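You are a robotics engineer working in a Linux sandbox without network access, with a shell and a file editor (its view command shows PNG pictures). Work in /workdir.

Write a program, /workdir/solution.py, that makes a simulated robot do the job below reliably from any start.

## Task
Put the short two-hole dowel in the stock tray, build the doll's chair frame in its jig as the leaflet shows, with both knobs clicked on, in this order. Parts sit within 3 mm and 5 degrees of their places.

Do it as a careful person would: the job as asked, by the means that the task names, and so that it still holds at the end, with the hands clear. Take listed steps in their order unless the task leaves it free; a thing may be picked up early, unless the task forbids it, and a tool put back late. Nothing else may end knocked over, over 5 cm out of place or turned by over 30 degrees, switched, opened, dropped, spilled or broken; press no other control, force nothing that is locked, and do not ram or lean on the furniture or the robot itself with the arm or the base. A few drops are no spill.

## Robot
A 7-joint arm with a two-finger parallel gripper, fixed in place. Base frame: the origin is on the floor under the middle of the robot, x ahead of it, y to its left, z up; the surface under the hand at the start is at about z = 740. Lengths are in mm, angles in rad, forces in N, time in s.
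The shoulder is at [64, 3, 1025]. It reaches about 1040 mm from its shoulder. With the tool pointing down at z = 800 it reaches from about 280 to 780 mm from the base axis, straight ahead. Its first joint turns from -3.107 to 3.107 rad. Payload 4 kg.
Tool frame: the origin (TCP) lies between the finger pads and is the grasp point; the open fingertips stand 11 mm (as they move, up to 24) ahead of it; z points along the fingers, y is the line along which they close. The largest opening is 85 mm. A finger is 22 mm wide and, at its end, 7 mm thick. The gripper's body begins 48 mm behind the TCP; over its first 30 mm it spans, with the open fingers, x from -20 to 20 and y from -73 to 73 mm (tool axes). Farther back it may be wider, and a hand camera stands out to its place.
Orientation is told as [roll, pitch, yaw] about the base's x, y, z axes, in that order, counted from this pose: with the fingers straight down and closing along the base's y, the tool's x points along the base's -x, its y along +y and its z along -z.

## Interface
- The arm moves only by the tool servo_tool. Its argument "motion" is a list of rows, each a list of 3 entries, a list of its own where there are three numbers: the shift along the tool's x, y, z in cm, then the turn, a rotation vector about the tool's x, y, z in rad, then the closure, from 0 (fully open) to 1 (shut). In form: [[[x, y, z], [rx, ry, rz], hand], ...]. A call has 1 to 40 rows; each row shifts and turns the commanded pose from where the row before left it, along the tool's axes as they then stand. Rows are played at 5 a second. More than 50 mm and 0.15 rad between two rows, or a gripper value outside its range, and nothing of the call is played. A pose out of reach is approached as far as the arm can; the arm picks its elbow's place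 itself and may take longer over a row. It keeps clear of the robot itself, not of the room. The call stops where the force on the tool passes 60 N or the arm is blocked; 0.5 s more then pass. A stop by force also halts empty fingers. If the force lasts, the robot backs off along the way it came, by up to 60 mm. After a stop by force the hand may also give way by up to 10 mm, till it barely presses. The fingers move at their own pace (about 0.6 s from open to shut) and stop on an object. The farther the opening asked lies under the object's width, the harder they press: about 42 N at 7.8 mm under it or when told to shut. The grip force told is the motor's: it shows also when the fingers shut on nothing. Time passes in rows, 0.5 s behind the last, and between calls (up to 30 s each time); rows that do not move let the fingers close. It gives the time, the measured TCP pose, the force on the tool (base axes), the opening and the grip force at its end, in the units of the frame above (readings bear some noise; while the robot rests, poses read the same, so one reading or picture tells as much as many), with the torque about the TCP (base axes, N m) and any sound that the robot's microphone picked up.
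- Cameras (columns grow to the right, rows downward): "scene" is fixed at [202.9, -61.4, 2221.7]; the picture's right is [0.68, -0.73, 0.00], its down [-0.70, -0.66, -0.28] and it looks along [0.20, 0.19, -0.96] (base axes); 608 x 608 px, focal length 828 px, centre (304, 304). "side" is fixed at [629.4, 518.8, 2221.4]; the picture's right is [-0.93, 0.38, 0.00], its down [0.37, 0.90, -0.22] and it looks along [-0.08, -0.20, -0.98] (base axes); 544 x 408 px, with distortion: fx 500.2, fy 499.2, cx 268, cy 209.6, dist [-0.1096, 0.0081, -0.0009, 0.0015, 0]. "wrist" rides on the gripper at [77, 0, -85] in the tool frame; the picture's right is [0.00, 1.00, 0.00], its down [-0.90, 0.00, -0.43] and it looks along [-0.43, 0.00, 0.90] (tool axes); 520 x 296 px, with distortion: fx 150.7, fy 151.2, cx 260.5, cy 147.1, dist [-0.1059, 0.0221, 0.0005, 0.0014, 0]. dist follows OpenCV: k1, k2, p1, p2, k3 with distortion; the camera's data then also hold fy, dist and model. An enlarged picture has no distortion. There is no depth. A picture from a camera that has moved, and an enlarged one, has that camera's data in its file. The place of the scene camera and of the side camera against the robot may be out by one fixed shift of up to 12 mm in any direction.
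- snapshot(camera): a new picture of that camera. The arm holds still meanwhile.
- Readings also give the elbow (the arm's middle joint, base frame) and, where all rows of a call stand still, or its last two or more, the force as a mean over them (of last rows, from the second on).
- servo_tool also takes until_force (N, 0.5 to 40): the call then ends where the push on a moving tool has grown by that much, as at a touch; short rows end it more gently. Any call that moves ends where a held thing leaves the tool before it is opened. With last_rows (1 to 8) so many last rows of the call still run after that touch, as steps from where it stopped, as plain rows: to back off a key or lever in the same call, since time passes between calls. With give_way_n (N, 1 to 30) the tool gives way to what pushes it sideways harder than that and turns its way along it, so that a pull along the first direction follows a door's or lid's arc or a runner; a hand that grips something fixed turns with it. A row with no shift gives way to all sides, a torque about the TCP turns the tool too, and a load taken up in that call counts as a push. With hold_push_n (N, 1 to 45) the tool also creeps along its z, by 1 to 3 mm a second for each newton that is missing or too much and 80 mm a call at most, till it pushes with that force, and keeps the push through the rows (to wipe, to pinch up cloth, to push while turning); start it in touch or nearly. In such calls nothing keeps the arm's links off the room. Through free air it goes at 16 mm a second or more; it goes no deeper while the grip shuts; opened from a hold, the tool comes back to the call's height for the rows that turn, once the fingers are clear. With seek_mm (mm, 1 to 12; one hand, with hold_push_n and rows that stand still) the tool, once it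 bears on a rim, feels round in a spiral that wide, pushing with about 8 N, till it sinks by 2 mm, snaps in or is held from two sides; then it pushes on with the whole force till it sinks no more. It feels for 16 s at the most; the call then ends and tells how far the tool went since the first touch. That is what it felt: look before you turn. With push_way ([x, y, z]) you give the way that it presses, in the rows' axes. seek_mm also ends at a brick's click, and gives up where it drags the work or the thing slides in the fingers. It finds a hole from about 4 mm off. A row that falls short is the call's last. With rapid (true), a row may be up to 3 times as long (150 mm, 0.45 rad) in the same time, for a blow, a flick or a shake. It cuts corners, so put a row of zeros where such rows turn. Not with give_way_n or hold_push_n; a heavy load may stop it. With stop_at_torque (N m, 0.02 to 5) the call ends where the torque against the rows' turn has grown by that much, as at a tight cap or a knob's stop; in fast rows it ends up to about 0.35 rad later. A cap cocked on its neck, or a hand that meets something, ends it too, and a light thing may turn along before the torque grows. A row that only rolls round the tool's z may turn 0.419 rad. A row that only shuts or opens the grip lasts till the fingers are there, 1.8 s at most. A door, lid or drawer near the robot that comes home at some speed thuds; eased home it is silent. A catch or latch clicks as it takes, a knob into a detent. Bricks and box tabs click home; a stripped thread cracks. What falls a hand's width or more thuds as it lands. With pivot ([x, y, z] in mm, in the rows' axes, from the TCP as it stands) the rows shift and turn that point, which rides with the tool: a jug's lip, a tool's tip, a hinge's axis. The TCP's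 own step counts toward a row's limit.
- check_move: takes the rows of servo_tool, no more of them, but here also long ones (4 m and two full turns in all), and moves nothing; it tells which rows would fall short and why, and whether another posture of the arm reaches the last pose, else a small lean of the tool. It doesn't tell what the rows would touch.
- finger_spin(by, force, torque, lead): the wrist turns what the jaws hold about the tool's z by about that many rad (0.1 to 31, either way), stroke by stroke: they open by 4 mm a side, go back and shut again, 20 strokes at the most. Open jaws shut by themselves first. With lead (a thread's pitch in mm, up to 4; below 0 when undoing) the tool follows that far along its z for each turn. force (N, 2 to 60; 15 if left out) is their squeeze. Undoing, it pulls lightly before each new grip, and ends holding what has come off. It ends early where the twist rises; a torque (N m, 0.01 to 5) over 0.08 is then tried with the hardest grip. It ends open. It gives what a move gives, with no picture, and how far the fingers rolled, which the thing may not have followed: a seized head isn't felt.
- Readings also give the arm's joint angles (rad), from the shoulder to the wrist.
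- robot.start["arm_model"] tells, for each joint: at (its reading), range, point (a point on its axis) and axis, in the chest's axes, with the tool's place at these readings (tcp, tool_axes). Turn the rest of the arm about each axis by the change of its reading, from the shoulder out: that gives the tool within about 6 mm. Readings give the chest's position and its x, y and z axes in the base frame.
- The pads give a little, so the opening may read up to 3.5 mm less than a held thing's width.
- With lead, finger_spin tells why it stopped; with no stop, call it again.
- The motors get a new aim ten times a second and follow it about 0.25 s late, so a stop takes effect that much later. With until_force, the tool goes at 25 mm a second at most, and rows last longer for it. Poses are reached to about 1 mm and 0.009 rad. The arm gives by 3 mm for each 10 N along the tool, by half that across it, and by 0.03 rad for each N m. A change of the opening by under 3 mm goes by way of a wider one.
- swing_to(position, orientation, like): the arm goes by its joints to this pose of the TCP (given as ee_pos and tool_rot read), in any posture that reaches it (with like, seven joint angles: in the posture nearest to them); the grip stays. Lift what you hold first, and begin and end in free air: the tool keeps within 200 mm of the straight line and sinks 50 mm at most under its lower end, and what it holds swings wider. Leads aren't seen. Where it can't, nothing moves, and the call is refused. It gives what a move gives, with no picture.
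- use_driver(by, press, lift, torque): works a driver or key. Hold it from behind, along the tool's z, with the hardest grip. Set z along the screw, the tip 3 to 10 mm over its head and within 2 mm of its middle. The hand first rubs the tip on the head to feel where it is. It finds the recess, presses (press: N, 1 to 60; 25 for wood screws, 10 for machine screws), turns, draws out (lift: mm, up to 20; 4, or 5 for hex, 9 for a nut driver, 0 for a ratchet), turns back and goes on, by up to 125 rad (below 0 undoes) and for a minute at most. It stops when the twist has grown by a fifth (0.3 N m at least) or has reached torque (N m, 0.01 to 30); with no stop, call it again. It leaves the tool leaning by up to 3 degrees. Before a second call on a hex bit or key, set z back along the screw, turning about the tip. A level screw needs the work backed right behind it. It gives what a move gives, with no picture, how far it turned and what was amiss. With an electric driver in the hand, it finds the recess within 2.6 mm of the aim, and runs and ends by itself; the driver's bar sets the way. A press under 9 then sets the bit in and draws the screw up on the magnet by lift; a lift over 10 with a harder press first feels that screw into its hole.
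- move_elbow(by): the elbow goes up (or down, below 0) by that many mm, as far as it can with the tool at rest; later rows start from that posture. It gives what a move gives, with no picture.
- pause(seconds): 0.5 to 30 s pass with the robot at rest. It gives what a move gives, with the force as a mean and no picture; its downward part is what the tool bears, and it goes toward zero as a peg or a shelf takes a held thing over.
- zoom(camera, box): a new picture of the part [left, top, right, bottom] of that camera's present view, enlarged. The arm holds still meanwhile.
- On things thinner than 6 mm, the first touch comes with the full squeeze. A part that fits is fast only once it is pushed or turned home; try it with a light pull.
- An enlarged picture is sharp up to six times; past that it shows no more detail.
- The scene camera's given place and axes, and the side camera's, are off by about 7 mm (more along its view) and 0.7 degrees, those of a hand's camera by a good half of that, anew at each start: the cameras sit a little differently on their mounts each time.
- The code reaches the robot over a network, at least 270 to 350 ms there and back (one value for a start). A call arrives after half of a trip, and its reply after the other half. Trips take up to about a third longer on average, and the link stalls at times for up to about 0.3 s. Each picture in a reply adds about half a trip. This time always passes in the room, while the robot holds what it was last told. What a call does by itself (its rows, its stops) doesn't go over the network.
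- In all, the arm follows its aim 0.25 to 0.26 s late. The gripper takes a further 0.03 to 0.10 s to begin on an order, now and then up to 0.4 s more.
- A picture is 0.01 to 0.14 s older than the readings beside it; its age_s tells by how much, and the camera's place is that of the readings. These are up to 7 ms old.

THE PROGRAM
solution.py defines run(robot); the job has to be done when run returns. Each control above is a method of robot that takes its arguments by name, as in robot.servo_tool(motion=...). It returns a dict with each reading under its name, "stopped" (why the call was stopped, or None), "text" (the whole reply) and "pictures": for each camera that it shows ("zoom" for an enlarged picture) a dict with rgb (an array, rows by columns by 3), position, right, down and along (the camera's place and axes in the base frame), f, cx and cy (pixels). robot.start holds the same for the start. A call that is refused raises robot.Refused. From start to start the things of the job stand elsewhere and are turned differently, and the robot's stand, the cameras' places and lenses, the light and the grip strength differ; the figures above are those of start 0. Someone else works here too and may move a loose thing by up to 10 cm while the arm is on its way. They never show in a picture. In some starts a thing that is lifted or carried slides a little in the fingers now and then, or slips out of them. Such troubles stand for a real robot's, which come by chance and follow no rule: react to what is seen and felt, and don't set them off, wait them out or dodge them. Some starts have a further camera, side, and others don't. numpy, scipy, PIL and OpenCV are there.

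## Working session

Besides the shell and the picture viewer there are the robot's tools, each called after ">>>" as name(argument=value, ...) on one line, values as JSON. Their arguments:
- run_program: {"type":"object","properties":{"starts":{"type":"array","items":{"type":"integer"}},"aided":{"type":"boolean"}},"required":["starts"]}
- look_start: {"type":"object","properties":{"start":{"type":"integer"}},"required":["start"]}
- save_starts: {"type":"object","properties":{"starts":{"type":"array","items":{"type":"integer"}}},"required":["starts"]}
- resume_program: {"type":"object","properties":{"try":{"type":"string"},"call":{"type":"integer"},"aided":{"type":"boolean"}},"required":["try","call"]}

Start 0 reads:
t: 0.0
ee_pos: [460.2, -4.6, 1058.3]
tool_rot: [0.0, -0.002, 0.0]
ft_force: [0.1, 0.6, 0.9]
wrist_torque: [-0.02, -0.05, 0.01]
grip_width: 85.2
gripper_force: 0.0
joint angles: [2.208, -0.782, 1.386, 1.592, 0.773, 1.684, 2.356]
elbow: [240.6, -227.7, 1326.5]
chest position: [-0.1, -0.1, 1025.0]
chest axes: [[1.0, 0.0004, 0.0], [-0.0004, 1.0, 0.0], [0.0, 0.0, 1.0]]
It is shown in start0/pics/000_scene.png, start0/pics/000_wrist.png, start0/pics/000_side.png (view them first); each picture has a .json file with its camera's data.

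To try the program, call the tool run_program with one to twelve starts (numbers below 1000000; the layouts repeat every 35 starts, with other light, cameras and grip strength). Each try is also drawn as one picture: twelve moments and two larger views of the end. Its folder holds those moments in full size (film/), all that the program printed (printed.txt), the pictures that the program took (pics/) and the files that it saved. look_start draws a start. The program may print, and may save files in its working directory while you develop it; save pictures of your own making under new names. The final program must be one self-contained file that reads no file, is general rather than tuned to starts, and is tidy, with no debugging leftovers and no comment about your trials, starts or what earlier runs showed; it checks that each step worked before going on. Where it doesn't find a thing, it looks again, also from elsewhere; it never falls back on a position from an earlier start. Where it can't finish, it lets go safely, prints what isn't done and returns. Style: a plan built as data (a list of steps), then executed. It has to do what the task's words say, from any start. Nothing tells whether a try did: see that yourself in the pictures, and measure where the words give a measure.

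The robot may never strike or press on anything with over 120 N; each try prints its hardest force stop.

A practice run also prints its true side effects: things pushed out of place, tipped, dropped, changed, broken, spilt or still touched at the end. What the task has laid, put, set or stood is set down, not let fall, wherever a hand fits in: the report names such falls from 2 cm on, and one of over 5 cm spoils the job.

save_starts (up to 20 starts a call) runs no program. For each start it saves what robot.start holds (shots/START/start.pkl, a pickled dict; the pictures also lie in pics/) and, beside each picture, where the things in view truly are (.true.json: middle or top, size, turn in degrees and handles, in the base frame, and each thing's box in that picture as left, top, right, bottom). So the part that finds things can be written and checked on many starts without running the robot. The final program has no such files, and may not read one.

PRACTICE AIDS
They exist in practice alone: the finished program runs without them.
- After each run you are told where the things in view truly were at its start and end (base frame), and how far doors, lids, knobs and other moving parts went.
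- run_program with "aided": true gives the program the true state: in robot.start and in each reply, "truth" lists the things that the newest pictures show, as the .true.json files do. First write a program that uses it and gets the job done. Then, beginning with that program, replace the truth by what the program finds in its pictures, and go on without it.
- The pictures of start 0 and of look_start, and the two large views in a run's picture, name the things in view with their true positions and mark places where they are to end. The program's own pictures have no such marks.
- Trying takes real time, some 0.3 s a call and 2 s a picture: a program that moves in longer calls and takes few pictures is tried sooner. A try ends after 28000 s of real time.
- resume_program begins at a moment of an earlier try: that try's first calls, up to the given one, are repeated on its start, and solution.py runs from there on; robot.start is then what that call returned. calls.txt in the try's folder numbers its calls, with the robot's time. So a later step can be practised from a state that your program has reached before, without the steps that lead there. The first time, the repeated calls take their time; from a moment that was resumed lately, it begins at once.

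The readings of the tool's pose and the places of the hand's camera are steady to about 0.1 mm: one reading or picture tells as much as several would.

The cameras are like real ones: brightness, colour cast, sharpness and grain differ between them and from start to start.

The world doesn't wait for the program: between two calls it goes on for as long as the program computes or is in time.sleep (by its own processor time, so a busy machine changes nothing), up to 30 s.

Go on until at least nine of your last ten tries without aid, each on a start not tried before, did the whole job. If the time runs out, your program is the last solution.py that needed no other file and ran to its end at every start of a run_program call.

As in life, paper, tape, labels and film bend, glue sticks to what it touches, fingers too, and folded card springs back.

```bash
cd /workdir; ls -laR . | head -50; cat start0/pics/*.json; nproc; free -g
```

```text
.:
total 16
drwxr-xr-x  4 agent agent 4096 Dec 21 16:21 .
drwxr-xr-x 22 root  root  4096 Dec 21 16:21 ..
drwxr-xr-x  2 agent agent 4096 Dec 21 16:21 pics
drwxr-xr-x  3 agent agent 4096 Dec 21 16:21 start0

./pics:
total 8
drwxr-xr-x 2 agent agent 4096 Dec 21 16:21 .
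drwxr-xr-x 4 agent agent 4096 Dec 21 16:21 ..

./start0:
total 12
drwxr-xr-x 3 agent agent 4096 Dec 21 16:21 .
drwxr-xr-x 4 agent agent 4096 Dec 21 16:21 ..
drwxr-xr-x 2 agent agent 4096 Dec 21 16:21 pics

./start0/pics:
total 1044
drwxr-xr-x 2 agent agent   4096 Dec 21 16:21 .
drwxr-xr-x 3 agent agent   4096 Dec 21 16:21 ..
-rw-r--r-- 1 agent agent    195 Jan  1  1970 000_scene.json
-rw-r--r-- 1 agent agent 461200 Jan  1  1970 000_scene.png
-rw-r--r-- 1 agent agent    274 Jan  1  1970 000_side.json
-rw-r--r-- 1 agent agent 333836 Jan  1  1970 000_side.png
-rw-r--r-- 1 agent agent    268 Jan  1  1970 000_wrist.json
-rw-r--r-- 1 agent agent 246203 Jan  1  1970 000_wrist.png
{"position": [202.9, -61.4, 2221.7], "right": [0.684, -0.7295, 0.0], "down": [-0.7013, -0.6575, -0.2754], "along": [0.2009, 0.1884, -0.9613], "f": 828.3, "cx": 304.0, "cy": 304.0, "age_s": 0.085}{"position": [629.4, 518.8, 2221.4], "right": [-0.9262, 0.377, 0.0], "down": [0.3678, 0.9037, -0.2193], "along": [-0.0827, -0.2031, -0.9757], "f": 500.2, "cx": 268.0, "cy": 209.6, "fy": 499.2, "dist": [-0.1096, 0.0081, -0.0009, 0.0015, 0], "model": "radial", "age_s": 0.107}{"position": [383.1, -5.1, 1142.9], "right": [-0.0017, 1.0, 0.0005], "down": [0.9023, 0.0014, 0.431], "along": [0.431, 0.0012, -0.9023], "f": 150.7, "cx": 260.5, "cy": 147.1, "fy": 151.2, "dist": [-0.1059, 0.0221, 0.0005, 0.0014, 0], "model": "radial", "age_s": 0.118}2
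               total        used        free      shared  buff/cache   available
Mem:               3           0           3           0           0           3
Swap:              0           0           0
```

View /workdir/start0/pics/000_scene.png

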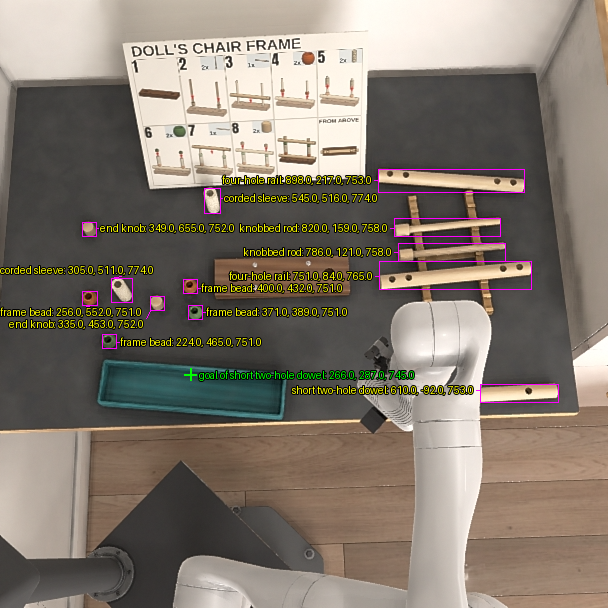

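View /workdir/start0/pics/000_wrist.png

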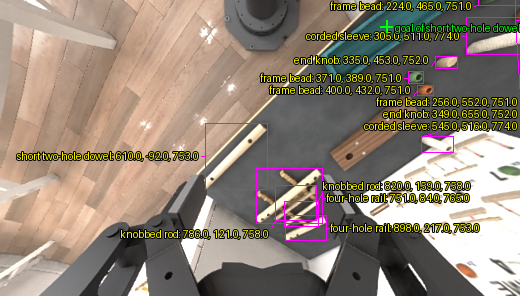

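View /workdir/start0/pics/000_side.png

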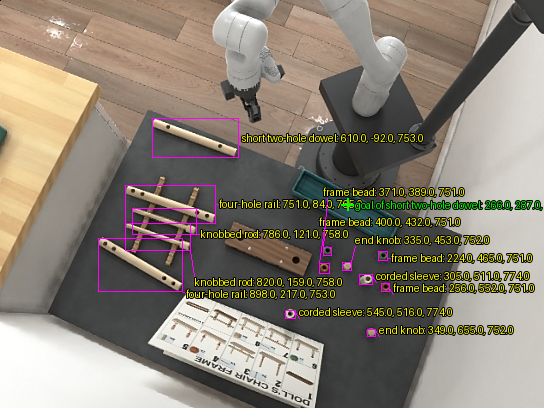

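>>> save_starts(starts=[0,1,2,3,4,5,6,7,8,9,10,11,12,13,14,15,16,17,18,19])

```text
shots/0: start.pkl, pics/000_scene.true.json, pics/000_wrist.true.json, pics/000_side.true.json
shots/1: start.pkl, pics/000_scene.true.json, pics/000_wrist.true.json, pics/000_side.true.json
shots/2: start.pkl, pics/000_scene.true.json, pics/000_wrist.true.json, pics/000_side.true.json
shots/3: start.pkl, pics/000_scene.true.json, pics/000_wrist.true.json, pics/000_side.true.json
shots/4: start.pkl, pics/000_scene.true.json, pics/000_wrist.true.json, pics/000_side.true.json
shots/5: start.pkl, pics/000_scene.true.json, pics/000_wrist.true.json, pics/000_side.true.json
shots/6: start.pkl, pics/000_scene.true.json, pics/000_wrist.true.json, pics/000_side.true.json
shots/7: start.pkl, pics/000_scene.true.json, pics/000_wrist.true.json, pics/000_side.true.json
shots/8: start.pkl, pics/000_scene.true.json, pics/000_wrist.true.json, pics/000_side.true.json
shots/9: start.pkl, pics/000_scene.true.json, pics/000_wrist.true.json, pics/000_side.true.json
shots/10: start.pkl, pics/000_scene.true.json, pics/000_wrist.true.json, pics/000_side.true.json
shots/11: start.pkl, pics/000_scene.true.json, pics/000_wrist.true.json, pics/000_side.true.json
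shots/12: start.pkl, pics/000_scene.true.json, pics/000_wrist.true.json, pics/000_side.true.json
shots/13: start.pkl, pics/000_scene.true.json, pics/000_wrist.true.json, pics/000_side.true.json
shots/14: start.pkl, pics/000_scene.true.json, pics/000_wrist.true.json, pics/000_side.true.json
shots/15: start.pkl, pics/000_scene.true.json, pics/000_wrist.true.json, pics/000_side.true.json
shots/16: start.pkl, pics/000_scene.true.json, pics/000_wrist.true.json, pics/000_side.true.json
shots/17: start.pkl, pics/000_scene.true.json, pics/000_wrist.true.json, pics/000_side.true.json
shots/18: start.pkl, pics/000_scene.true.json, pics/000_wrist.true.json, pics/000_side.true.json
shots/19: start.pkl, pics/000_scene.true.json, pics/000_wrist.true.json, pics/000_side.true.json
```

```bash
cd /workdir; ls -R shots | head -40; cat shots/0/pics/*scene.true.json; python3 -V; python3 -c "import cv2,scipy,numpy;print(cv2.__version__,scipy.__version__,numpy.__version__)"; pip list 2>/dev/null
```

```text
shots:
0
1
10
11
12
13
14
15
16
17
18
19
2
3
4
5
6
7
8
9

shots/0:
pics
start.pkl

shots/0/pics:
000_scene.json
000_scene.png
000_scene.true.json
000_side.json
000_side.png
000_side.true.json
000_wrist.json
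000_wrist.png
000_wrist.true.json

shots/1:
pics
start.pkl
{"time_s": 0.0, "things": [{"name": "short two-hole dowel", "centre": [610.0, -92.0, 753.0], "size": [280.0, 25.0, 25.0], "yaw": 136.0, "tilt": 0, "foot_top_z": [740.0, 765.0], "box": [480, 384, 558, 402]}, {"name": "stock tray inside", "top": [266.0, 287.0, 745.0], "size": [316.0, 66.0], "yaw": -51.0}, {"name": "knobbed rod", "centre": [786.0, 121.0, 758.0], "size": [22.0, 22.0, 202.0], "yaw": 49.0, "tilt": 90, "foot_top_z": [747.0, 769.0], "box": [398, 243, 505, 261]}, {"name": "four-hole rail", "centre": [751.0, 84.0, 765.0], "size": [280.0, 25.0, 25.0], "yaw": -41.0, "tilt": 0, "foot_top_z": [752.0, 777.0], "box": [379, 261, 531, 289]}, {"name": "frame bead", "centre": [256.0, 552.0, 751.0], "size": [26.0, 26.0, 22.0], "yaw": 80.0, "tilt": 0, "foot_top_z": [740.0, 762.0], "box": [82, 291, 97, 305]}, {"name": "frame bead", "centre": [224.0, 465.0, 751.0], "size": [26.0, 26.0, 22.0], "yaw": 151.0, "tilt": 0, "foot_top_z": [740.0, 762.0], "box": [102, 334, 116, 348]}, {"name": "corded sleeve", "centre": [545.0, 516.0, 774.0], "size": [24.0, 24.0, 68.0], "yaw": 150.0, "tilt": 0, "foot_top_z": [740.0, 808.0], "box": [204, 188, 220, 213]}, {"name": "knobbed rod", "centre": [820.0, 159.0, 758.0], "size": [22.0, 22.0, 202.0], "yaw": 49.0, "tilt": 90, "foot_top_z": [747.0, 769.0], "box": [394, 218, 500, 236]}, {"name": "four-hole rail", "centre": [898.0, 217.0, 753.0], "size": [280.0, 25.0, 25.0], "yaw": -51.0, "tilt": 0, "foot_top_z": [740.0, 765.0], "box": [378, 169, 524, 192]}, {"name": "frame bead", "centre": [400.0, 432.0, 751.0], "size": [26.0, 26.0, 22.0], "yaw": -21.0, "tilt": 0, "foot_top_z": [740.0, 762.0], "box": [183, 279, 197, 293]}, {"name": "frame bead", "centre": [371.0, 389.0, 751.0], "size": [26.0, 26.0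, 22.0], "yaw": -126.0, "tilt": 0, "foot_top_z": [740.0, 762.0], "box": [188, 305, 202, 319]}, {"name": "corded sleeve", "centre": [305.0, 511.0, 774.0], "size": [24.0, 24.0, 68.0], "yaw": -90.0, "tilt": 0, "foot_top_z": [740.0, 808.0], "box": [111, 278, 132, 302]}, {"name": "end knob", "centre": [335.0, 453.0, 752.0], "size": [22.0, 22.0, 24.0], "yaw": -171.0, "tilt": 0, "foot_top_z": [740.0, 764.0], "box": [150, 296, 164, 310]}, {"name": "end knob", "centre": [349.0, 655.0, 752.0], "size": [22.0, 22.0, 24.0], "yaw": 67.0, "tilt": 0, "foot_top_z": [740.0, 764.0], "box": [82, 222, 96, 236]}]}Python 3.13.15
4.12.0 1.16.1 2.3.5
```

```bash
cd /workdir; python3 -c "
import pickle
s=pickle.load(open('shots/0/start.pkl','rb'))
for k,v in s.items():
    if k=='pictures':
        for c,p in v.items(): print(c,{a:(b.shape if hasattr(b,'shape') and a=='rgb' else b) for a,b in p.items()})
    else: print(k,':',v)
"
python3 -c "
from PIL import Image
ims=[Image.open(f'/workdir/shots/{i}/pics/000_scene.png') for i in range(20)]
print([i.size for i in ims])
for k in range(0,20,6):
    W=Image.new('RGB',(3*640,2*640))
    for j,im in enumerate(ims[k:k+6]): W.paste(im,((j%3)*640,(j//3)*640))
    W.save(f'/tmp/m{k}.png')
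"
```

```text
stopped : None
text : t: 0.0
ee_pos: [460.2, -4.6, 1058.3]
tool_rot: [0.0, -0.002, 0.0]
ft_force: [0.1, 0.6, 0.9]
wrist_torque: [-0.02, -0.05, 0.01]
grip_width: 85.2
gripper_force: 0.0
joint angles: [2.208, -0.782, 1.386, 1.592, 0.773, 1.684, 2.356]
elbow: [240.6, -227.7, 1326.5]
chest position: [-0.1, -0.1, 1025.0]
chest axes: [[1.0, 0.0004, 0.0], [-0.0004, 1.0, 0.0], [0.0, 0.0, 1.0]]
t : 0.0
ee_pos : [460.2, -4.6, 1058.3]
tool_rot : [0.0, -0.002, 0.0]
ft_force : [0.1, 0.6, 0.9]
wrist_torque : [-0.02, -0.05, 0.01]
grip_width : 85.2
gripper_force : 0.0
joint angles : [2.208, -0.782, 1.386, 1.592, 0.773, 1.684, 2.356]
elbow : [240.6, -227.7, 1326.5]
chest position : [-0.1, -0.1, 1025.0]
chest axes : [[1.0, 0.0004, 0.0], [-0.0004, 1.0, 0.0], [0.0, 0.0, 1.0]]
scene {'position': array([ 202.9,  -61.4, 2221.7]), 'right': array([ 0.684 , -0.7295,  0.    ]), 'down': array([-0.7013, -0.6575, -0.2754]), 'along': array([ 0.2009,  0.1884, -0.9613]), 'f': 828.3, 'cx': 304.0, 'cy': 304.0, 'age_s': 0.085, 'rgb': (608, 608, 3)}
wrist {'position': array([ 383.1,   -5.1, 1142.9]), 'right': array([-1.7e-03,  1.0e+00,  5.0e-04]), 'down': array([0.9023, 0.0014, 0.431 ]), 'along': array([ 0.431 ,  0.0012, -0.9023]), 'f': 150.7, 'cx': 260.5, 'cy': 147.1, 'fy': 151.2, 'dist': array([-0.1059,  0.0221,  0.0005,  0.0014,  0.    ]), 'model': 'radial', 'age_s': 0.118, 'rgb': (296, 520, 3)}
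side {'position': array([ 629.4,  518.8, 2221.4]), 'right': array([-0.9262,  0.377 ,  0.    ]), 'down': array([ 0.3678,  0.9037, -0.2193]), 'along': array([-0.0827, -0.2031, -0.9757]), 'f': 500.2, 'cx': 268.0, 'cy': 209.6, 'fy': 499.2, 'dist': array([-0.1096,  0.0081, -0.0009,  0.0015,  0.    ]), 'model': 'radial', 'age_s': 0.107, 'rgb': (408, 544, 3)}
arm_model : {'at': [2.20854, -0.78261, 1.38597, 1.59244, 0.77283, 1.68442, 2.35654], 'range': [[-3.05433, 3.05433], [-2.19911, 2.19911], [-3.05433, 3.05433], [0.03491, 2.53073], [-3.05433, 3.05433], [-2.04204, 2.04204], [-3.05433, 3.05433]], 'point': [[60.0, 0.0, -128.4], [64.3, 3.2, 0.0], [157.8, -112.2, 149.2], [242.5, -228.5, 302.8], [385.4, -79.3, 331.0], [459.8, -4.8, 343.1], [459.8, -4.7, 175.6]], 'axis': [[0.0, 0.0, 1.0], [-0.8034, -0.5954, 0.0], [-0.4199, 0.5666, -0.709], [-0.5626, 0.4506, 0.6932], [-0.703, -0.702, -0.1142], [-0.7066, 0.7076, -0.0006], [-0.001, -0.0002, 1.0]], 'slides': [False, False, False, False, False, False, False], 'tcp': [460.0, -4.7, 33.6], 'tool_axes': [[-1.0, 0.0005, -0.001], [0.0005, 1.0, 0.0002], [0.001, 0.0002, -1.0]]}
[(608, 608), (608, 608), (608, 608), (608, 608), (608, 608), (608, 608), (608, 608), (608, 608), (608, 608), (608, 608), (608, 608), (608, 608), (608, 608), (608, 608), (608, 608), (608, 608), (608, 608), (608, 608), (608, 608), (608, 608)]
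```

>>> save_starts(starts=[20,21,22,23,24,25,26,27,28,29,30,31,32,33,34])

```text
shots/20: start.pkl, pics/000_scene.true.json, pics/000_wrist.true.json, pics/000_side.true.json
shots/21: start.pkl, pics/000_scene.true.json, pics/000_wrist.true.json, pics/000_side.true.json
shots/22: start.pkl, pics/000_scene.true.json, pics/000_wrist.true.json, pics/000_side.true.json
shots/23: start.pkl, pics/000_scene.true.json, pics/000_wrist.true.json, pics/000_side.true.json
shots/24: start.pkl, pics/000_scene.true.json, pics/000_wrist.true.json, pics/000_side.true.json
shots/25: start.pkl, pics/000_scene.true.json, pics/000_wrist.true.json, pics/000_side.true.json
shots/26: start.pkl, pics/000_scene.true.json, pics/000_wrist.true.json, pics/000_side.true.json
shots/27: start.pkl, pics/000_scene.true.json, pics/000_wrist.true.json, pics/000_side.true.json
shots/28: start.pkl, pics/000_scene.true.json, pics/000_wrist.true.json, pics/000_side.true.json
shots/29: start.pkl, pics/000_scene.true.json, pics/000_wrist.true.json, pics/000_side.true.json
shots/30: start.pkl, pics/000_scene.true.json, pics/000_wrist.true.json, pics/000_side.true.json
shots/31: start.pkl, pics/000_scene.true.json, pics/000_wrist.true.json, pics/000_side.true.json
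shots/32: start.pkl, pics/000_scene.true.json, pics/000_wrist.true.json, pics/000_side.true.json
shots/33: start.pkl, pics/000_scene.true.json, pics/000_wrist.true.json, pics/000_side.true.json
shots/34: start.pkl, pics/000_scene.true.json, pics/000_wrist.true.json, pics/000_side.true.json
```

View /tmp/m0.png

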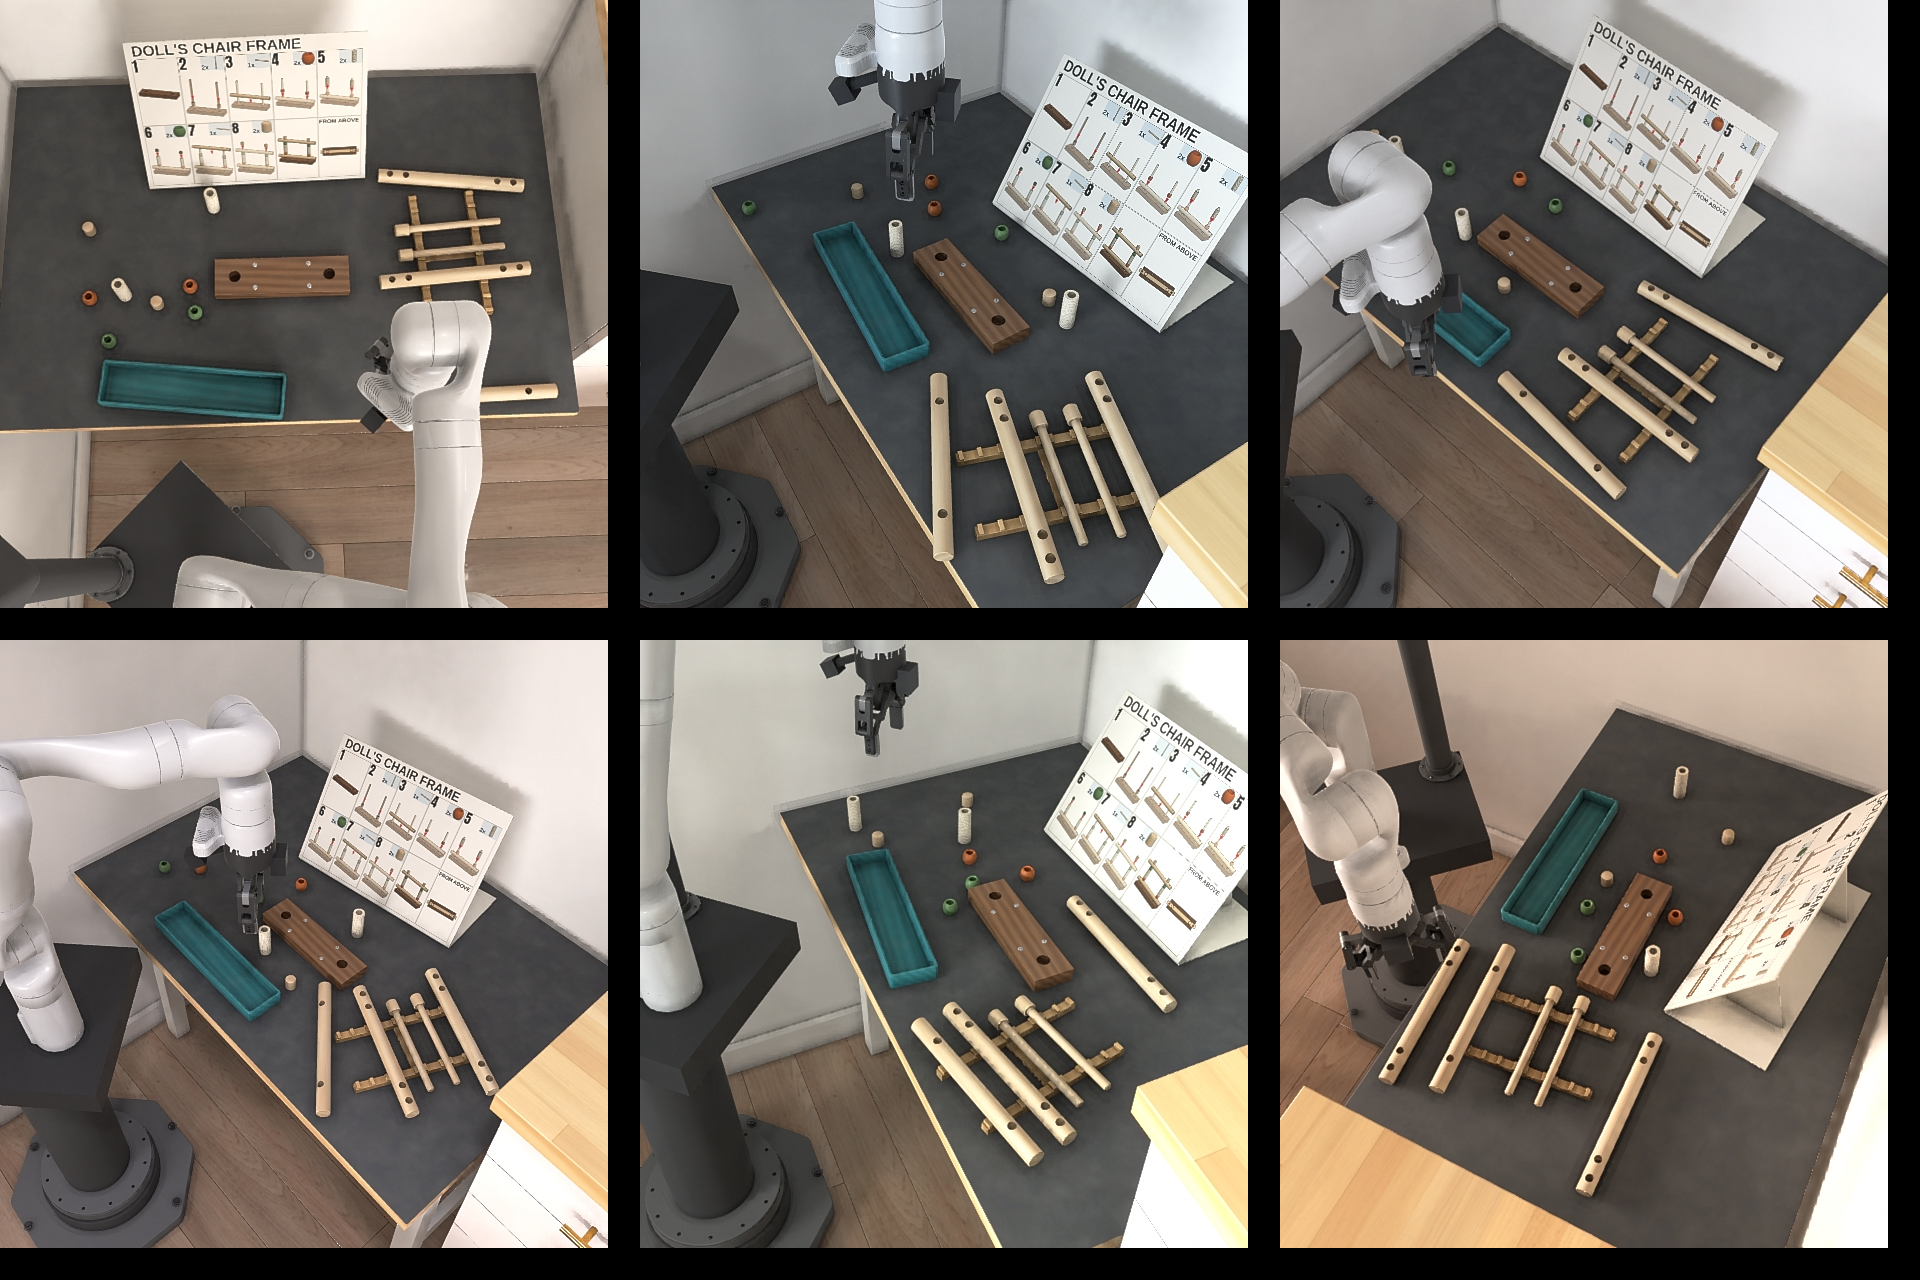

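View /tmp/m6.png

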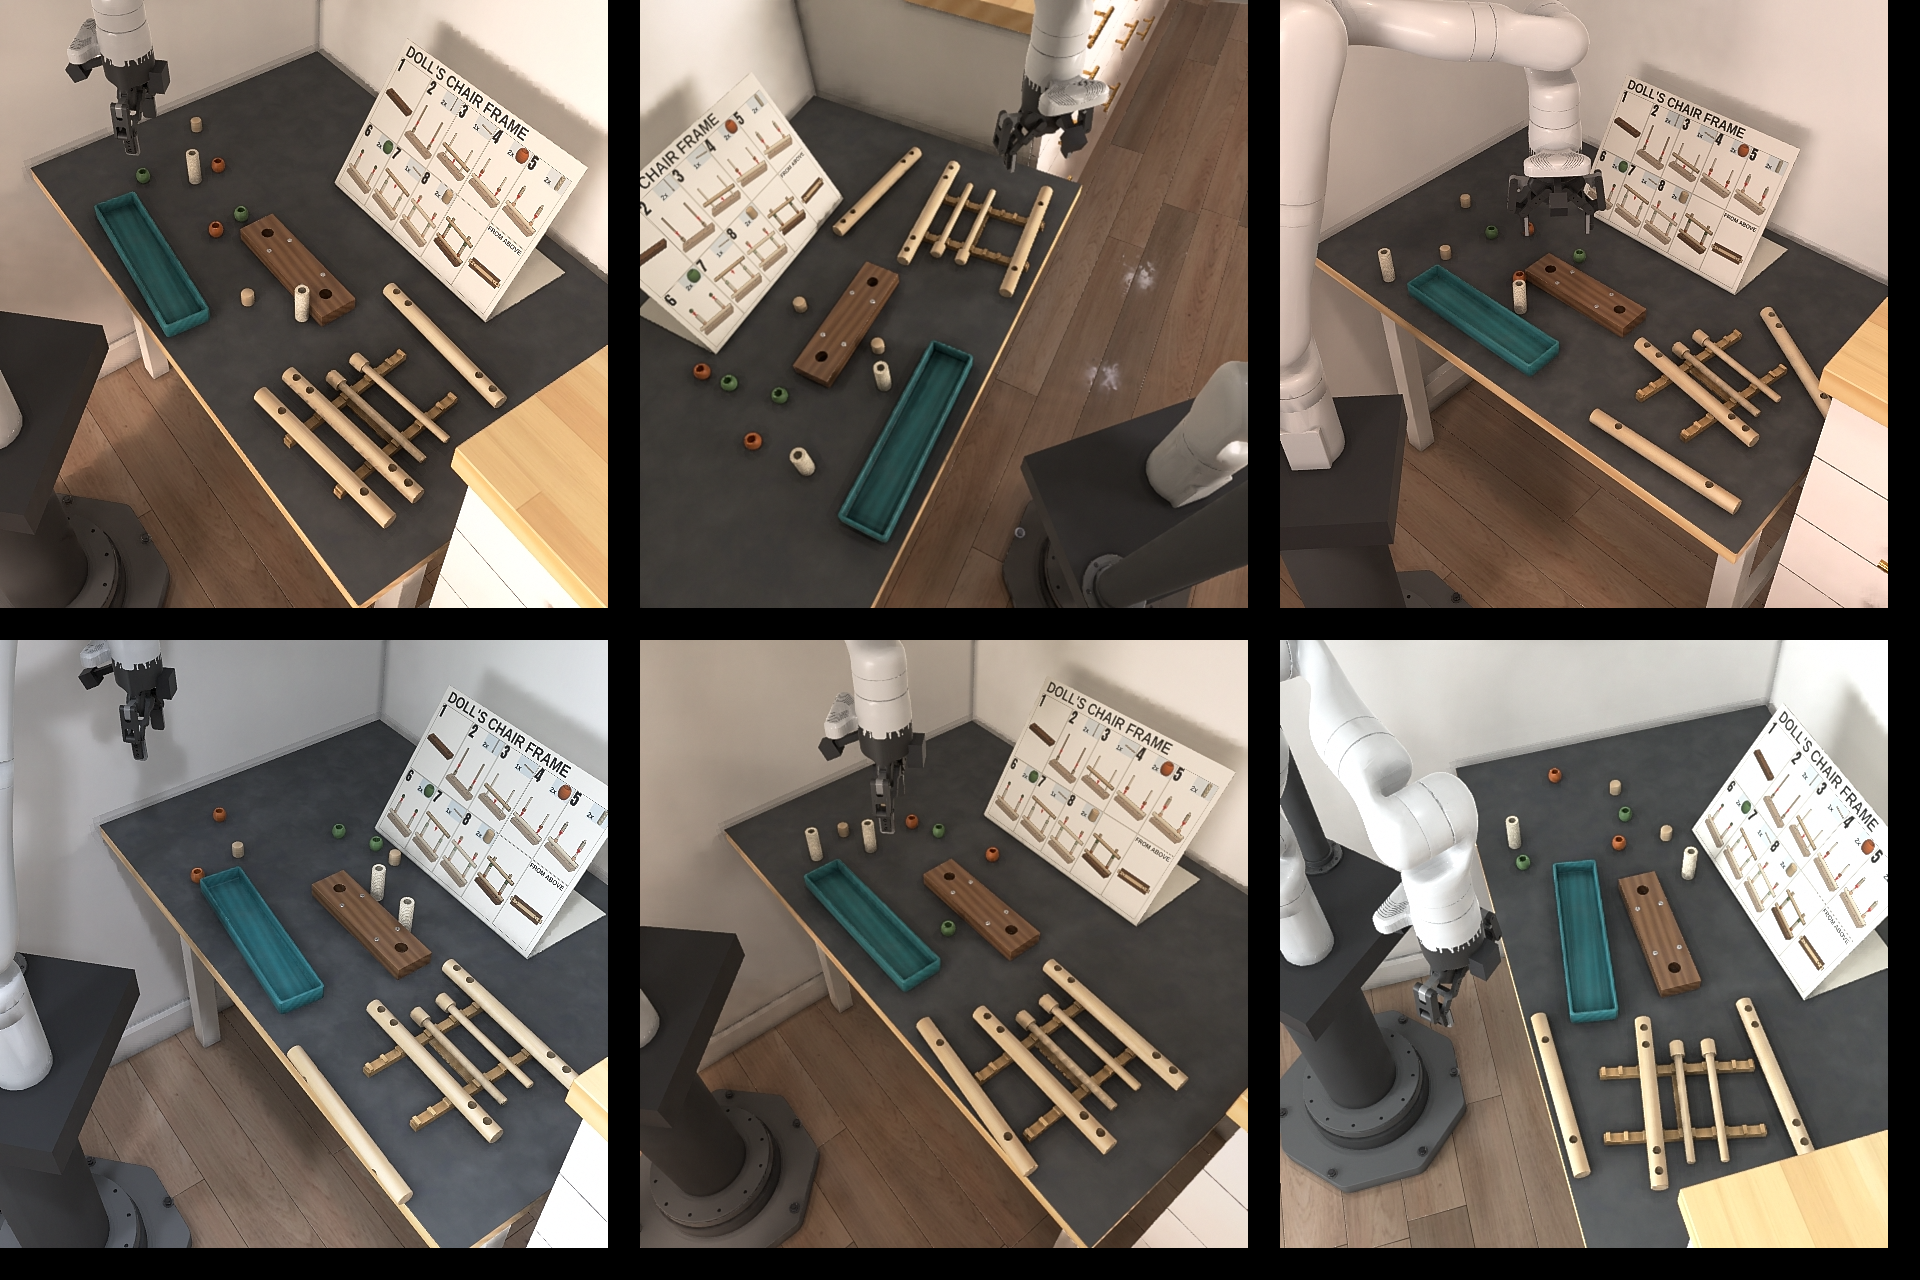

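```bash
cd /workdir; cat > solution.py <<'E'
from PIL import Image
def run(robot):
    def z(cam, box, name):
        r = robot.zoom(camera=cam, box=box)
        p = r['pictures']['zoom']
        print(name, {k:(v.shape if k=='rgb' else v) for k,v in p.items()})
        print(r['text'])
        Image.fromarray(p['rgb']).save(name+'.png')
    z('scene',[120,25,375,195],'leaf')
    z('scene',[125,45,245,125],'leaf_a')
    z('scene',[245,40,370,120],'leaf_b')
    z('scene',[135,115,255,190],'leaf_c')
    z('scene',[250,110,370,185],'leaf_d')
    z('scene',[370,160,540,330],'rack')
    z('scene',[70,260,210,360],'small')
    z('scene',[205,230,360,320],'jig')
    z('wrist',[200,120,330,250],'wz')
    z('wrist',[0,0,520,296],'wz2')
    print(robot.start.get('truth'))
E
python3 - <<'E'
import json,pickle,numpy as np
for i in range(35):
    s=pickle.load(open(f'shots/{i}/start.pkl','rb'))
    T={}
    for c in s['pictures']:
        for t in json.load(open(f'shots/{i}/pics/000_{c}.true.json'))['things']:
            T[(t['name'],tuple(t.get('centre',t.get('top'))))]=t
    f=lambda n:' '.join('(%d,%d,%d|%d)'%(*k[1],t['yaw']) for k,t in T.items() if k[0]==n)
    print(i,s['ee_pos'],list(s['pictures']),np.round(s['pictures']['scene']['position']),round(s['pictures']['scene']['f']),round(s['pictures']['wrist']['f']),s['pictures']['wrist']['rgb'].shape[:2],s['chest position'],len(T),'\n    D',f('short two-hole dowel'),'T',f('stock tray inside'),'R',f('four-hole rail'),'K',f('knobbed rod'))
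E
```

```text
0 [460.2, -4.6, 1058.3] ['scene', 'wrist', 'side'] [ 203.  -61. 2222.] 828 151 (296, 520) [-0.1, -0.1, 1025.0] 14 
    D (610,-92,753|136) T (266,287,745|-51) R (751,84,765|-41) (898,217,753|-51) K (786,121,758|49) (820,159,758|49)
1 [517.5, 156.4, 1085.1] ['scene', 'wrist', 'side'] [ 714. -534. 1604.] 711 151 (296, 520) [-0.1, 0.0, 1024.7] 15 
    D (596,-39,753|105) T (399,247,745|-51) R (709,-49,765|-64) (846,18,765|-64) K (756,-29,758|25) (802,-7,758|25)
2 [460.0, -10.3, 1066.5] ['scene', 'wrist', 'side'] [ 616. -554. 2004.] 835 151 (296, 520) [0.2, -0.0, 1024.9] 16 
    D (622,-15,753|130) T (403,262,745|-45) R (733,26,765|-45) (891,173,753|-38) K (771,60,758|45) (807,96,758|45)
3 [444.1, 42.0, 1078.7] ['scene', 'wrist', 'side'] [ 562. -728. 1905.] 717 151 (296, 520) [-0.0, -0.1, 1024.7] 16 
    D (566,-1,753|-88) T (332,191,745|-45) R (677,-6,765|-69) (820,48,765|-69) K (726,10,758|20) (774,27,758|20)
4 [280.5, 364.2, 1047.4] ['scene', 'wrist', 'side'] [ 798. -692. 1701.] 835 151 (296, 520) [-0.1, 0.0, 1025.0] 15 
    D (574,-21,765|-34) T (309,282,745|-52) R (605,25,765|-34) (698,336,753|-43) K (636,66,758|55) (665,108,758|55)
5 [543.1, 23.9, 996.2] ['scene', 'wrist', 'side'] [1161.   90. 1951.] 793 151 (296, 520) [-0.1, -0.0, 1024.7] 15 
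    D (534,94,765|-40) T (261,332,745|-45) R (489,20,753|140) (763,271,753|-43) K (604,174,758|50) (637,213,758|50)
6 [212.4, 407.8, 1006.9] ['scene', 'wrist', 'side'] [ 638. -596. 1838.] 835 151 (296, 520) [0.0, -0.1, 1024.9] 15 
    D (562,25,765|-39) T (204,361,745|129) R (597,69,765|-39) (722,268,753|134) K (632,107,758|51) (664,147,758|51)
7 [510.7, 79.6, 1034.3] ['scene', 'wrist', 'side'] [ -89.  428. 1660.] 569 151 (296, 520) [0.1, -0.1, 1024.7] 15 
    D (559,44,765|-40) T (254,378,745|137) R (796,286,753|127) (694,204,765|-40) K (630,124,758|50) (663,163,758|50)
8 [220.0, -403.7, 1049.9] ['scene', 'wrist', 'side'] [-782. -377. 1828.] 824 151 (296, 520) [0.1, -0.0, 1024.8] 16 
    D (-9,-556,753|-134) T (332,-262,745|-135) R (123,-628,765|-145) (180,-829,753|11) K (150,-672,758|-56) (179,-713,758|-56)
9 [141.0, 476.8, 1019.0] ['scene', 'wrist', 'side'] [ 628. -645. 1777.] 835 151 (296, 520) [0.0, -0.1, 1024.6] 15 
    D (554,-8,753|-47) T (350,320,745|129) R (662,96,765|-45) (770,205,765|-45) K (700,131,758|45) (736,167,758|45)
10 [461.6, 286.9, 994.5] ['scene', 'wrist', 'side'] [ 625. -453. 1571.] 600 151 (296, 520) [0.0, -0.0, 1024.8] 16 
    D (620,-53,753|-51) T (403,262,745|-45) R (716,-22,765|-46) (826,85,765|-46) K (755,12,758|44) (791,47,758|44)
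11 [515.1, -90.6, 1071.6] ['scene', 'wrist', 'side'] [ 924. -492. 1967.] 835 151 (296, 520) [-0.2, -0.1, 1024.8] 15 
    D (602,-32,753|135) T (491,244,745|126) R (737,21,765|-58) (887,157,753|-46) K (781,46,758|32) (824,73,758|32)
12 [93.4, 450.1, 1034.8] ['scene', 'wrist', 'side'] [ 581. -520. 2014.] 835 151 (296, 520) [0.0, -0.1, 1024.9] 15 
    D (491,67,753|-45) T (332,332,745|-45) R (664,58,765|-37) (845,185,753|-62) K (697,97,758|53) (728,137,758|53)
13 [322.2, -328.7, 1039.8] ['scene', 'wrist', 'side'] [ 699. -884. 2001.] 762 151 (296, 520) [0.0, -0.3, 1024.8] 16 
    D (273,-465,753|-101) T (323,-37,745|95) R (386,-400,765|-90) (610,-460,753|102) K (437,-403,758|0) (488,-403,758|0)
14 [427.9, 204.9, 984.8] ['scene', 'wrist', 'side'] [ 113. -854. 1390.] 612 151 (296, 520) [-0.1, -0.1, 1024.9] 15 
    D (292,-384,765|-87) T (320,0,745|-90) R (348,-381,765|-87) (501,-373,765|-87) K (399,-381,758|3) (450,-378,758|3)
15 [515.4, 4.1, 1051.1] ['scene', 'wrist', 'side'] [ 528.  365. 2215.] 724 151 (296, 520) [-0.1, 0.0, 1024.8] 15 
    D (573,-26,765|-54) T (284,341,745|-35) R (618,7,765|-54) (742,97,765|-54) K (661,35,758|36) (703,65,758|36)
16 [479.7, -120.8, 1034.3] ['scene', 'wrist', 'side'] [ 163. -723. 1665.] 624 151 (296, 520) [-0.1, 0.1, 1024.7] 16 
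    D (314,-522,753|89) T (329,-124,745|98) R (446,-187,753|91) (611,-362,753|-101) K (472,-477,758|8) (522,-470,758|8)
17 [455.9, 58.2, 1025.9] ['scene', 'wrist', 'side'] [ 104.  423. 1797.] 508 151 (296, 520) [0.1, 0.1, 1024.7] 16 
    D (564,8,765|-66) T (332,262,745|-45) R (615,31,765|-66) (755,92,765|-66) K (663,49,758|23) (710,69,758|23)
18 [353.4, 235.0, 988.6] ['scene', 'wrist', 'side'] [-210. -888. 1750.] 835 151 (296, 520) [0.1, 0.0, 1024.9] 15 
    D (291,-432,753|-91) T (320,0,745|-90) R (392,-369,765|-98) (544,-390,765|-98) K (442,-379,758|-8) (493,-386,758|-8)
19 [278.6, 365.8, 997.8] ['scene', 'wrist', 'side'] [ 112. -536. 1576.] 734 151 (296, 520) [0.0, 0.0, 1024.8] 15 
    D (481,-104,765|-92) T (370,300,745|-90) R (537,-106,765|-92) (772,-163,753|48) K (588,-111,758|-3) (639,-113,758|-3)
20 [528.0, -128.2, 994.9] ['scene', 'wrist', 'side'] [-255. -893. 1643.] 822 151 (296, 520) [-0.1, -0.1, 1024.8] 16 
    D (340,-215,763|86) T (349,118,745|90) R (423,-79,753|-91) (581,-338,762|-109) K (451,-369,758|-6) (502,-373,758|-6)
21 [336.1, 313.7, 1070.5] ['scene', 'wrist', 'side'] [ 512. -754. 1838.] 835 151 (296, 520) [0.1, 0.1, 1024.9] 15 
    D (635,-171,753|148) T (382,176,745|-48) R (662,-45,765|-45) (764,149,753|154) K (700,-11,758|45) (736,25,758|45)
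22 [448.8, 98.9, 1036.8] ['scene', 'wrist', 'side'] [ 613. -517. 1518.] 600 151 (296, 520) [-0.2, -0.1, 1024.7] 16 
    D (606,19,765|-51) T (262,262,745|-45) R (650,54,765|-51) (769,149,765|-51) K (691,84,758|38) (731,115,758|38)
23 [207.1, -410.6, 991.5] ['scene', 'wrist', 'side'] [ 593. -927. 1592.] 670 151 (296, 520) [0.1, 0.1, 1024.9] 16 
    D (400,-485,765|-85) T (300,-58,745|98) R (456,-480,765|-85) (648,-533,753|-96) K (507,-478,758|5) (558,-473,758|5)
24 [455.4, -64.6, 1082.6] ['scene', 'wrist', 'side'] [ 643. -514. 1612.] 640 151 (296, 520) [0.1, -0.1, 1024.9] 15 
    D (635,-77,765|-70) T (347,243,745|140) R (687,-58,765|-70) (831,-5,765|-70) K (736,-43,758|20) (784,-25,758|20)
25 [441.8, 235.5, 1060.6] ['scene', 'wrist', 'side'] [ 406. -356. 1621.] 708 151 (296, 520) [0.0, -0.0, 1024.9] 16 
    D (487,22,753|-52) T (297,297,745|-45) R (607,29,765|-50) (713,294,753|-55) K (648,60,758|40) (686,93,758|40)
26 [447.6, -116.9, 1091.6] ['scene', 'wrist', 'side'] [ 649. -570. 1423.] 611 151 (296, 520) [-0.2, -0.1, 1024.9] 14 
    D (654,-40,753|152) T (297,297,745|-45) R (653,86,765|-45) (846,246,753|136) K (691,121,758|45) (727,157,758|45)
27 [214.6, 406.9, 1036.3] ['scene', 'wrist', 'side'] [ 555. -826. 1713.] 835 151 (296, 520) [0.0, 0.2, 1024.8] 15 
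    D (689,-30,765|-28) T (421,229,745|-49) R (716,20,765|-28) (900,144,753|-45) K (742,63,758|61) (767,108,758|61)
28 [484.7, 23.9, 1005.5] ['scene', 'wrist', 'side'] [1143. -490. 1660.] 835 151 (296, 520) [0.0, -0.1, 1024.7] 16 
    D (664,78,765|-49) T (370,268,745|140) R (706,115,765|-49) (629,397,753|-53) K (746,146,758|41) (784,180,758|41)
29 [437.6, 121.3, 1063.8] ['scene', 'wrist', 'side'] [ 707. -673. 1474.] 603 151 (296, 520) [0.3, 0.0, 1024.9] 16 
    D (652,-102,763|-58) T (297,226,745|-45) R (657,-3,765|-59) (856,50,753|107) K (702,21,758|32) (745,48,758|32)
30 [417.4, 347.2, 984.5] ['scene', 'wrist', 'side'] [ 397. -866. 1757.] 827 151 (296, 520) [0.0, 0.0, 1024.7] 16 
    D (606,-59,753|106) T (368,226,745|-45) R (715,-48,765|-65) (853,17,765|-65) K (762,-29,758|25) (808,-7,758|25)
31 [155.9, 429.5, 1027.5] ['scene', 'wrist', 'side'] [ 760. -456. 1445.] 627 151 (296, 520) [-0.1, 0.1, 1024.7] 15 
    D (681,-24,765|-34) T (386,283,745|143) R (712,23,765|-34) (799,149,765|-34) K (743,63,758|55) (772,105,758|55)
32 [477.4, 259.6, 1005.5] ['scene', 'wrist', 'side'] [1139.  119. 1668.] 662 151 (296, 520) [-0.0, -0.0, 1024.8] 16 
    D (580,118,765|-63) T (203,367,745|-54) R (630,143,765|-63) (858,182,753|107) K (677,163,758|26) (722,186,758|26)
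33 [429.1, 165.3, 1007.6] ['scene', 'wrist', 'side'] [ 690. -553. 1352.] 662 151 (296, 520) [-0.0, -0.0, 1024.7] 16 
    D (545,-75,765|-46) T (262,262,745|-45) R (585,-36,765|-46) (695,71,765|-46) K (624,-2,758|44) (661,33,758|44)
34 [448.5, 238.7, 1053.2] ['scene', 'wrist', 'side'] [ 552. -526. 1536.] 604 151 (296, 520) [0.1, 0.0, 1024.7] 16 
    D (589,-117,765|-39) T (505,420,745|140) R (625,-74,765|-39) (771,167,753|125) K (659,-36,758|50) (691,3,758|50)
```

>>> run_program(starts=[0], aided=true)

```text
start 0: the program ran to its end; ended at 8 s after 10 calls; force stops 0; side effects: none; picture: runs/003_start0/film.png
truly, at the start (base frame, mm): short two-hole dowel middle [610.0, -92.0, 753.0], turned 136.0 degrees; stock tray inside top [266.0, 287.0, 745.0], turned -51.0 degrees; knobbed rod middle [786.0, 121.0, 758.0], turned 49.0 degrees; four-hole rail middle [751.0, 84.0, 765.0], turned -41.0 degrees; frame bead middle [256.0, 552.0, 751.0], turned 80.0 degrees; frame bead middle [224.0, 465.0, 751.0], turned 151.0 degrees; corded sleeve middle [545.0, 516.0, 774.0], turned 150.0 degrees; knobbed rod middle [820.0, 159.0, 758.0], turned 49.0 degrees; four-hole rail middle [898.0, 217.0, 753.0], turned -51.0 degrees; frame bead middle [400.0, 432.0, 751.0], turned -21.0 degrees; frame bead middle [371.0, 389.0, 751.0], turned -126.0 degrees; corded sleeve middle [305.0, 511.0, 774.0], turned -90.0 degrees; end knob middle [335.0, 453.0, 752.0], turned -171.0 degrees; end knob middle [349.0, 655.0, 752.0], turned 67.0 degrees
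truly, at the end (base frame, mm): short two-hole dowel middle [610.0, -92.0, 753.0], turned 136.0 degrees; stock tray inside top [266.0, 287.0, 745.0], turned -51.0 degrees; knobbed rod middle [786.0, 121.0, 758.0], turned 49.0 degrees; four-hole rail middle [751.0, 84.0, 765.0], turned -41.0 degrees; frame bead middle [256.0, 552.0, 751.0], turned 80.0 degrees; frame bead middle [224.0, 465.0, 751.0], turned 151.0 degrees; corded sleeve middle [545.0, 516.0, 774.0], turned 150.0 degrees; knobbed rod middle [820.0, 159.0, 758.0], turned 49.0 degrees; four-hole rail middle [898.0, 217.0, 753.0], turned -51.0 degrees; frame bead middle [400.0, 432.0, 751.0], turned -21.0 degrees; frame bead middle [371.0, 389.0, 751.0], turned -126.0 degrees; corded sleeve middle [305.0, 511.0, 774.0], turned -90.0 degrees; end knob middle [335.0, 453.0, 752.0], turned -171.0 degrees; end knob middle [349.0, 655.0, 752.0], turned 67.0 degrees
': array([-1.4e-03,  1.0e+00,  5.0e-04]), 'down': array([0.9023, 0.0011, 0.4311]), 'along': array([ 0.4311,  0.0011, -0.9023]), 'f': 323.6, 'cx': 249.8, 'cy': 59.4, 'age_s': 0.098, 'rgb': (295, 520, 3)}
2.15 times; it has an f, cx and cy of its own
wz2 {'position': array([ 383.1,   -5.2, 1142.9]), 'right': array([-1.4e-03,  1.0e+00,  4.0e-04]), 'down': array([0.9023, 0.0011, 0.431 ]), 'along': array([ 0.431 ,  0.001 , -0.9023]), 'f': 136.7, 'cx': 261.8, 'cy': 146.8, 'age_s': 0.121, 'rgb': (295, 520, 3)}
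0.91 times; it has an f, cx and cy of its own
[{'name': 'short two-hole dowel', 'centre': [610.0, -92.0, 753.0], 'size': [280.0, 25.0, 25.0], 'yaw': 136.0, 'tilt': 0, 'foot_top_z': [740.0, 765.0]}, {'name': 'stock tray inside', 'top': [266.0, 287.0, 745.0], 'size': [316.0, 66.0], 'yaw': -51.0}, {'name': 'knobbed rod', 'centre': [786.0, 121.0, 758.0], 'size': [22.0, 22.0, 202.0], 'yaw': 49.0, 'tilt': 90, 'foot_top_z': [747.0, 769.0]}, {'name': 'four-hole rail', 'centre': [751.0, 84.0, 765.0], 'size': [280.0, 25.0, 25.0], 'yaw': -41.0, 'tilt': 0, 'foot_top_z': [752.0, 777.0]}, {'name': 'frame bead', 'centre': [256.0, 552.0, 751.0], 'size': [26.0, 26.0, 22.0], 'yaw': 80.0, 'tilt': 0, 'foot_top_z': [740.0, 762.0]}, {'name': 'frame bead', 'centre': [224.0, 465.0, 751.0], 'size': [26.0, 26.0, 22.0], 'yaw': 151.0, 'tilt': 0, 'foot_top_z': [740.0, 762.0]}, {'name': 'corded sleeve', 'centre': [545.0, 516.0, 774.0], 'size': [24.0, 24.0, 68.0], 'yaw': 150.0, 'tilt': 0, 'foot_top_z': [740.0, 808.0]}, {'name': 'knobbed rod', 'centre': [820.0, 159.0, 758.0], 'size': [22.0, 22.0, 202.0], 'yaw': 49.0, 'tilt': 90, 'foot_top_z': [747.0, 769.0]}, {'name': 'four-hole rail', 'centre': [898.0, 217.0, 753.0], 'size': [280.0, 25.0, 25.0], 'yaw': -51.0, 'tilt': 0, 'foot_top_z': [740.0, 765.0]}, {'name': 'frame bead', 'centre': [400.0, 432.0, 751.0], 'size': [26.0, 26.0, 22.0], 'yaw': -21.0, 'tilt': 0, 'foot_top_z': [740.0, 762.0]}, {'name': 'frame bead', 'centre': [371.0, 389.0, 751.0], 'size': [26.0, 26.0, 22.0], 'yaw': -126.0, 'tilt': 0, 'foot_top_z': [740.0, 762.0]}, {'name': 'corded sleeve', 'centre': [305.0, 511.0, 774.0], 'size': [24.0, 24.0, 68.0], 'yaw': -90.0, 'tilt': 0, 'foot_top_z': [740.0, 808.0]}, {'name': 'end knob', 'centre': [335.0, 453.0, 752.0], 'size': [22.0, 22.0, 24.0], 'yaw':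 -171.0, 'tilt': 0, 'foot_top_z': [740.0, 764.0]}, {'name': 'end knob', 'centre': [349.0, 655.0, 752.0], 'size': [22.0, 22.0, 24.0], 'yaw': 67.0, 'tilt': 0, 'foot_top_z': [740.0, 764.0]}]
```

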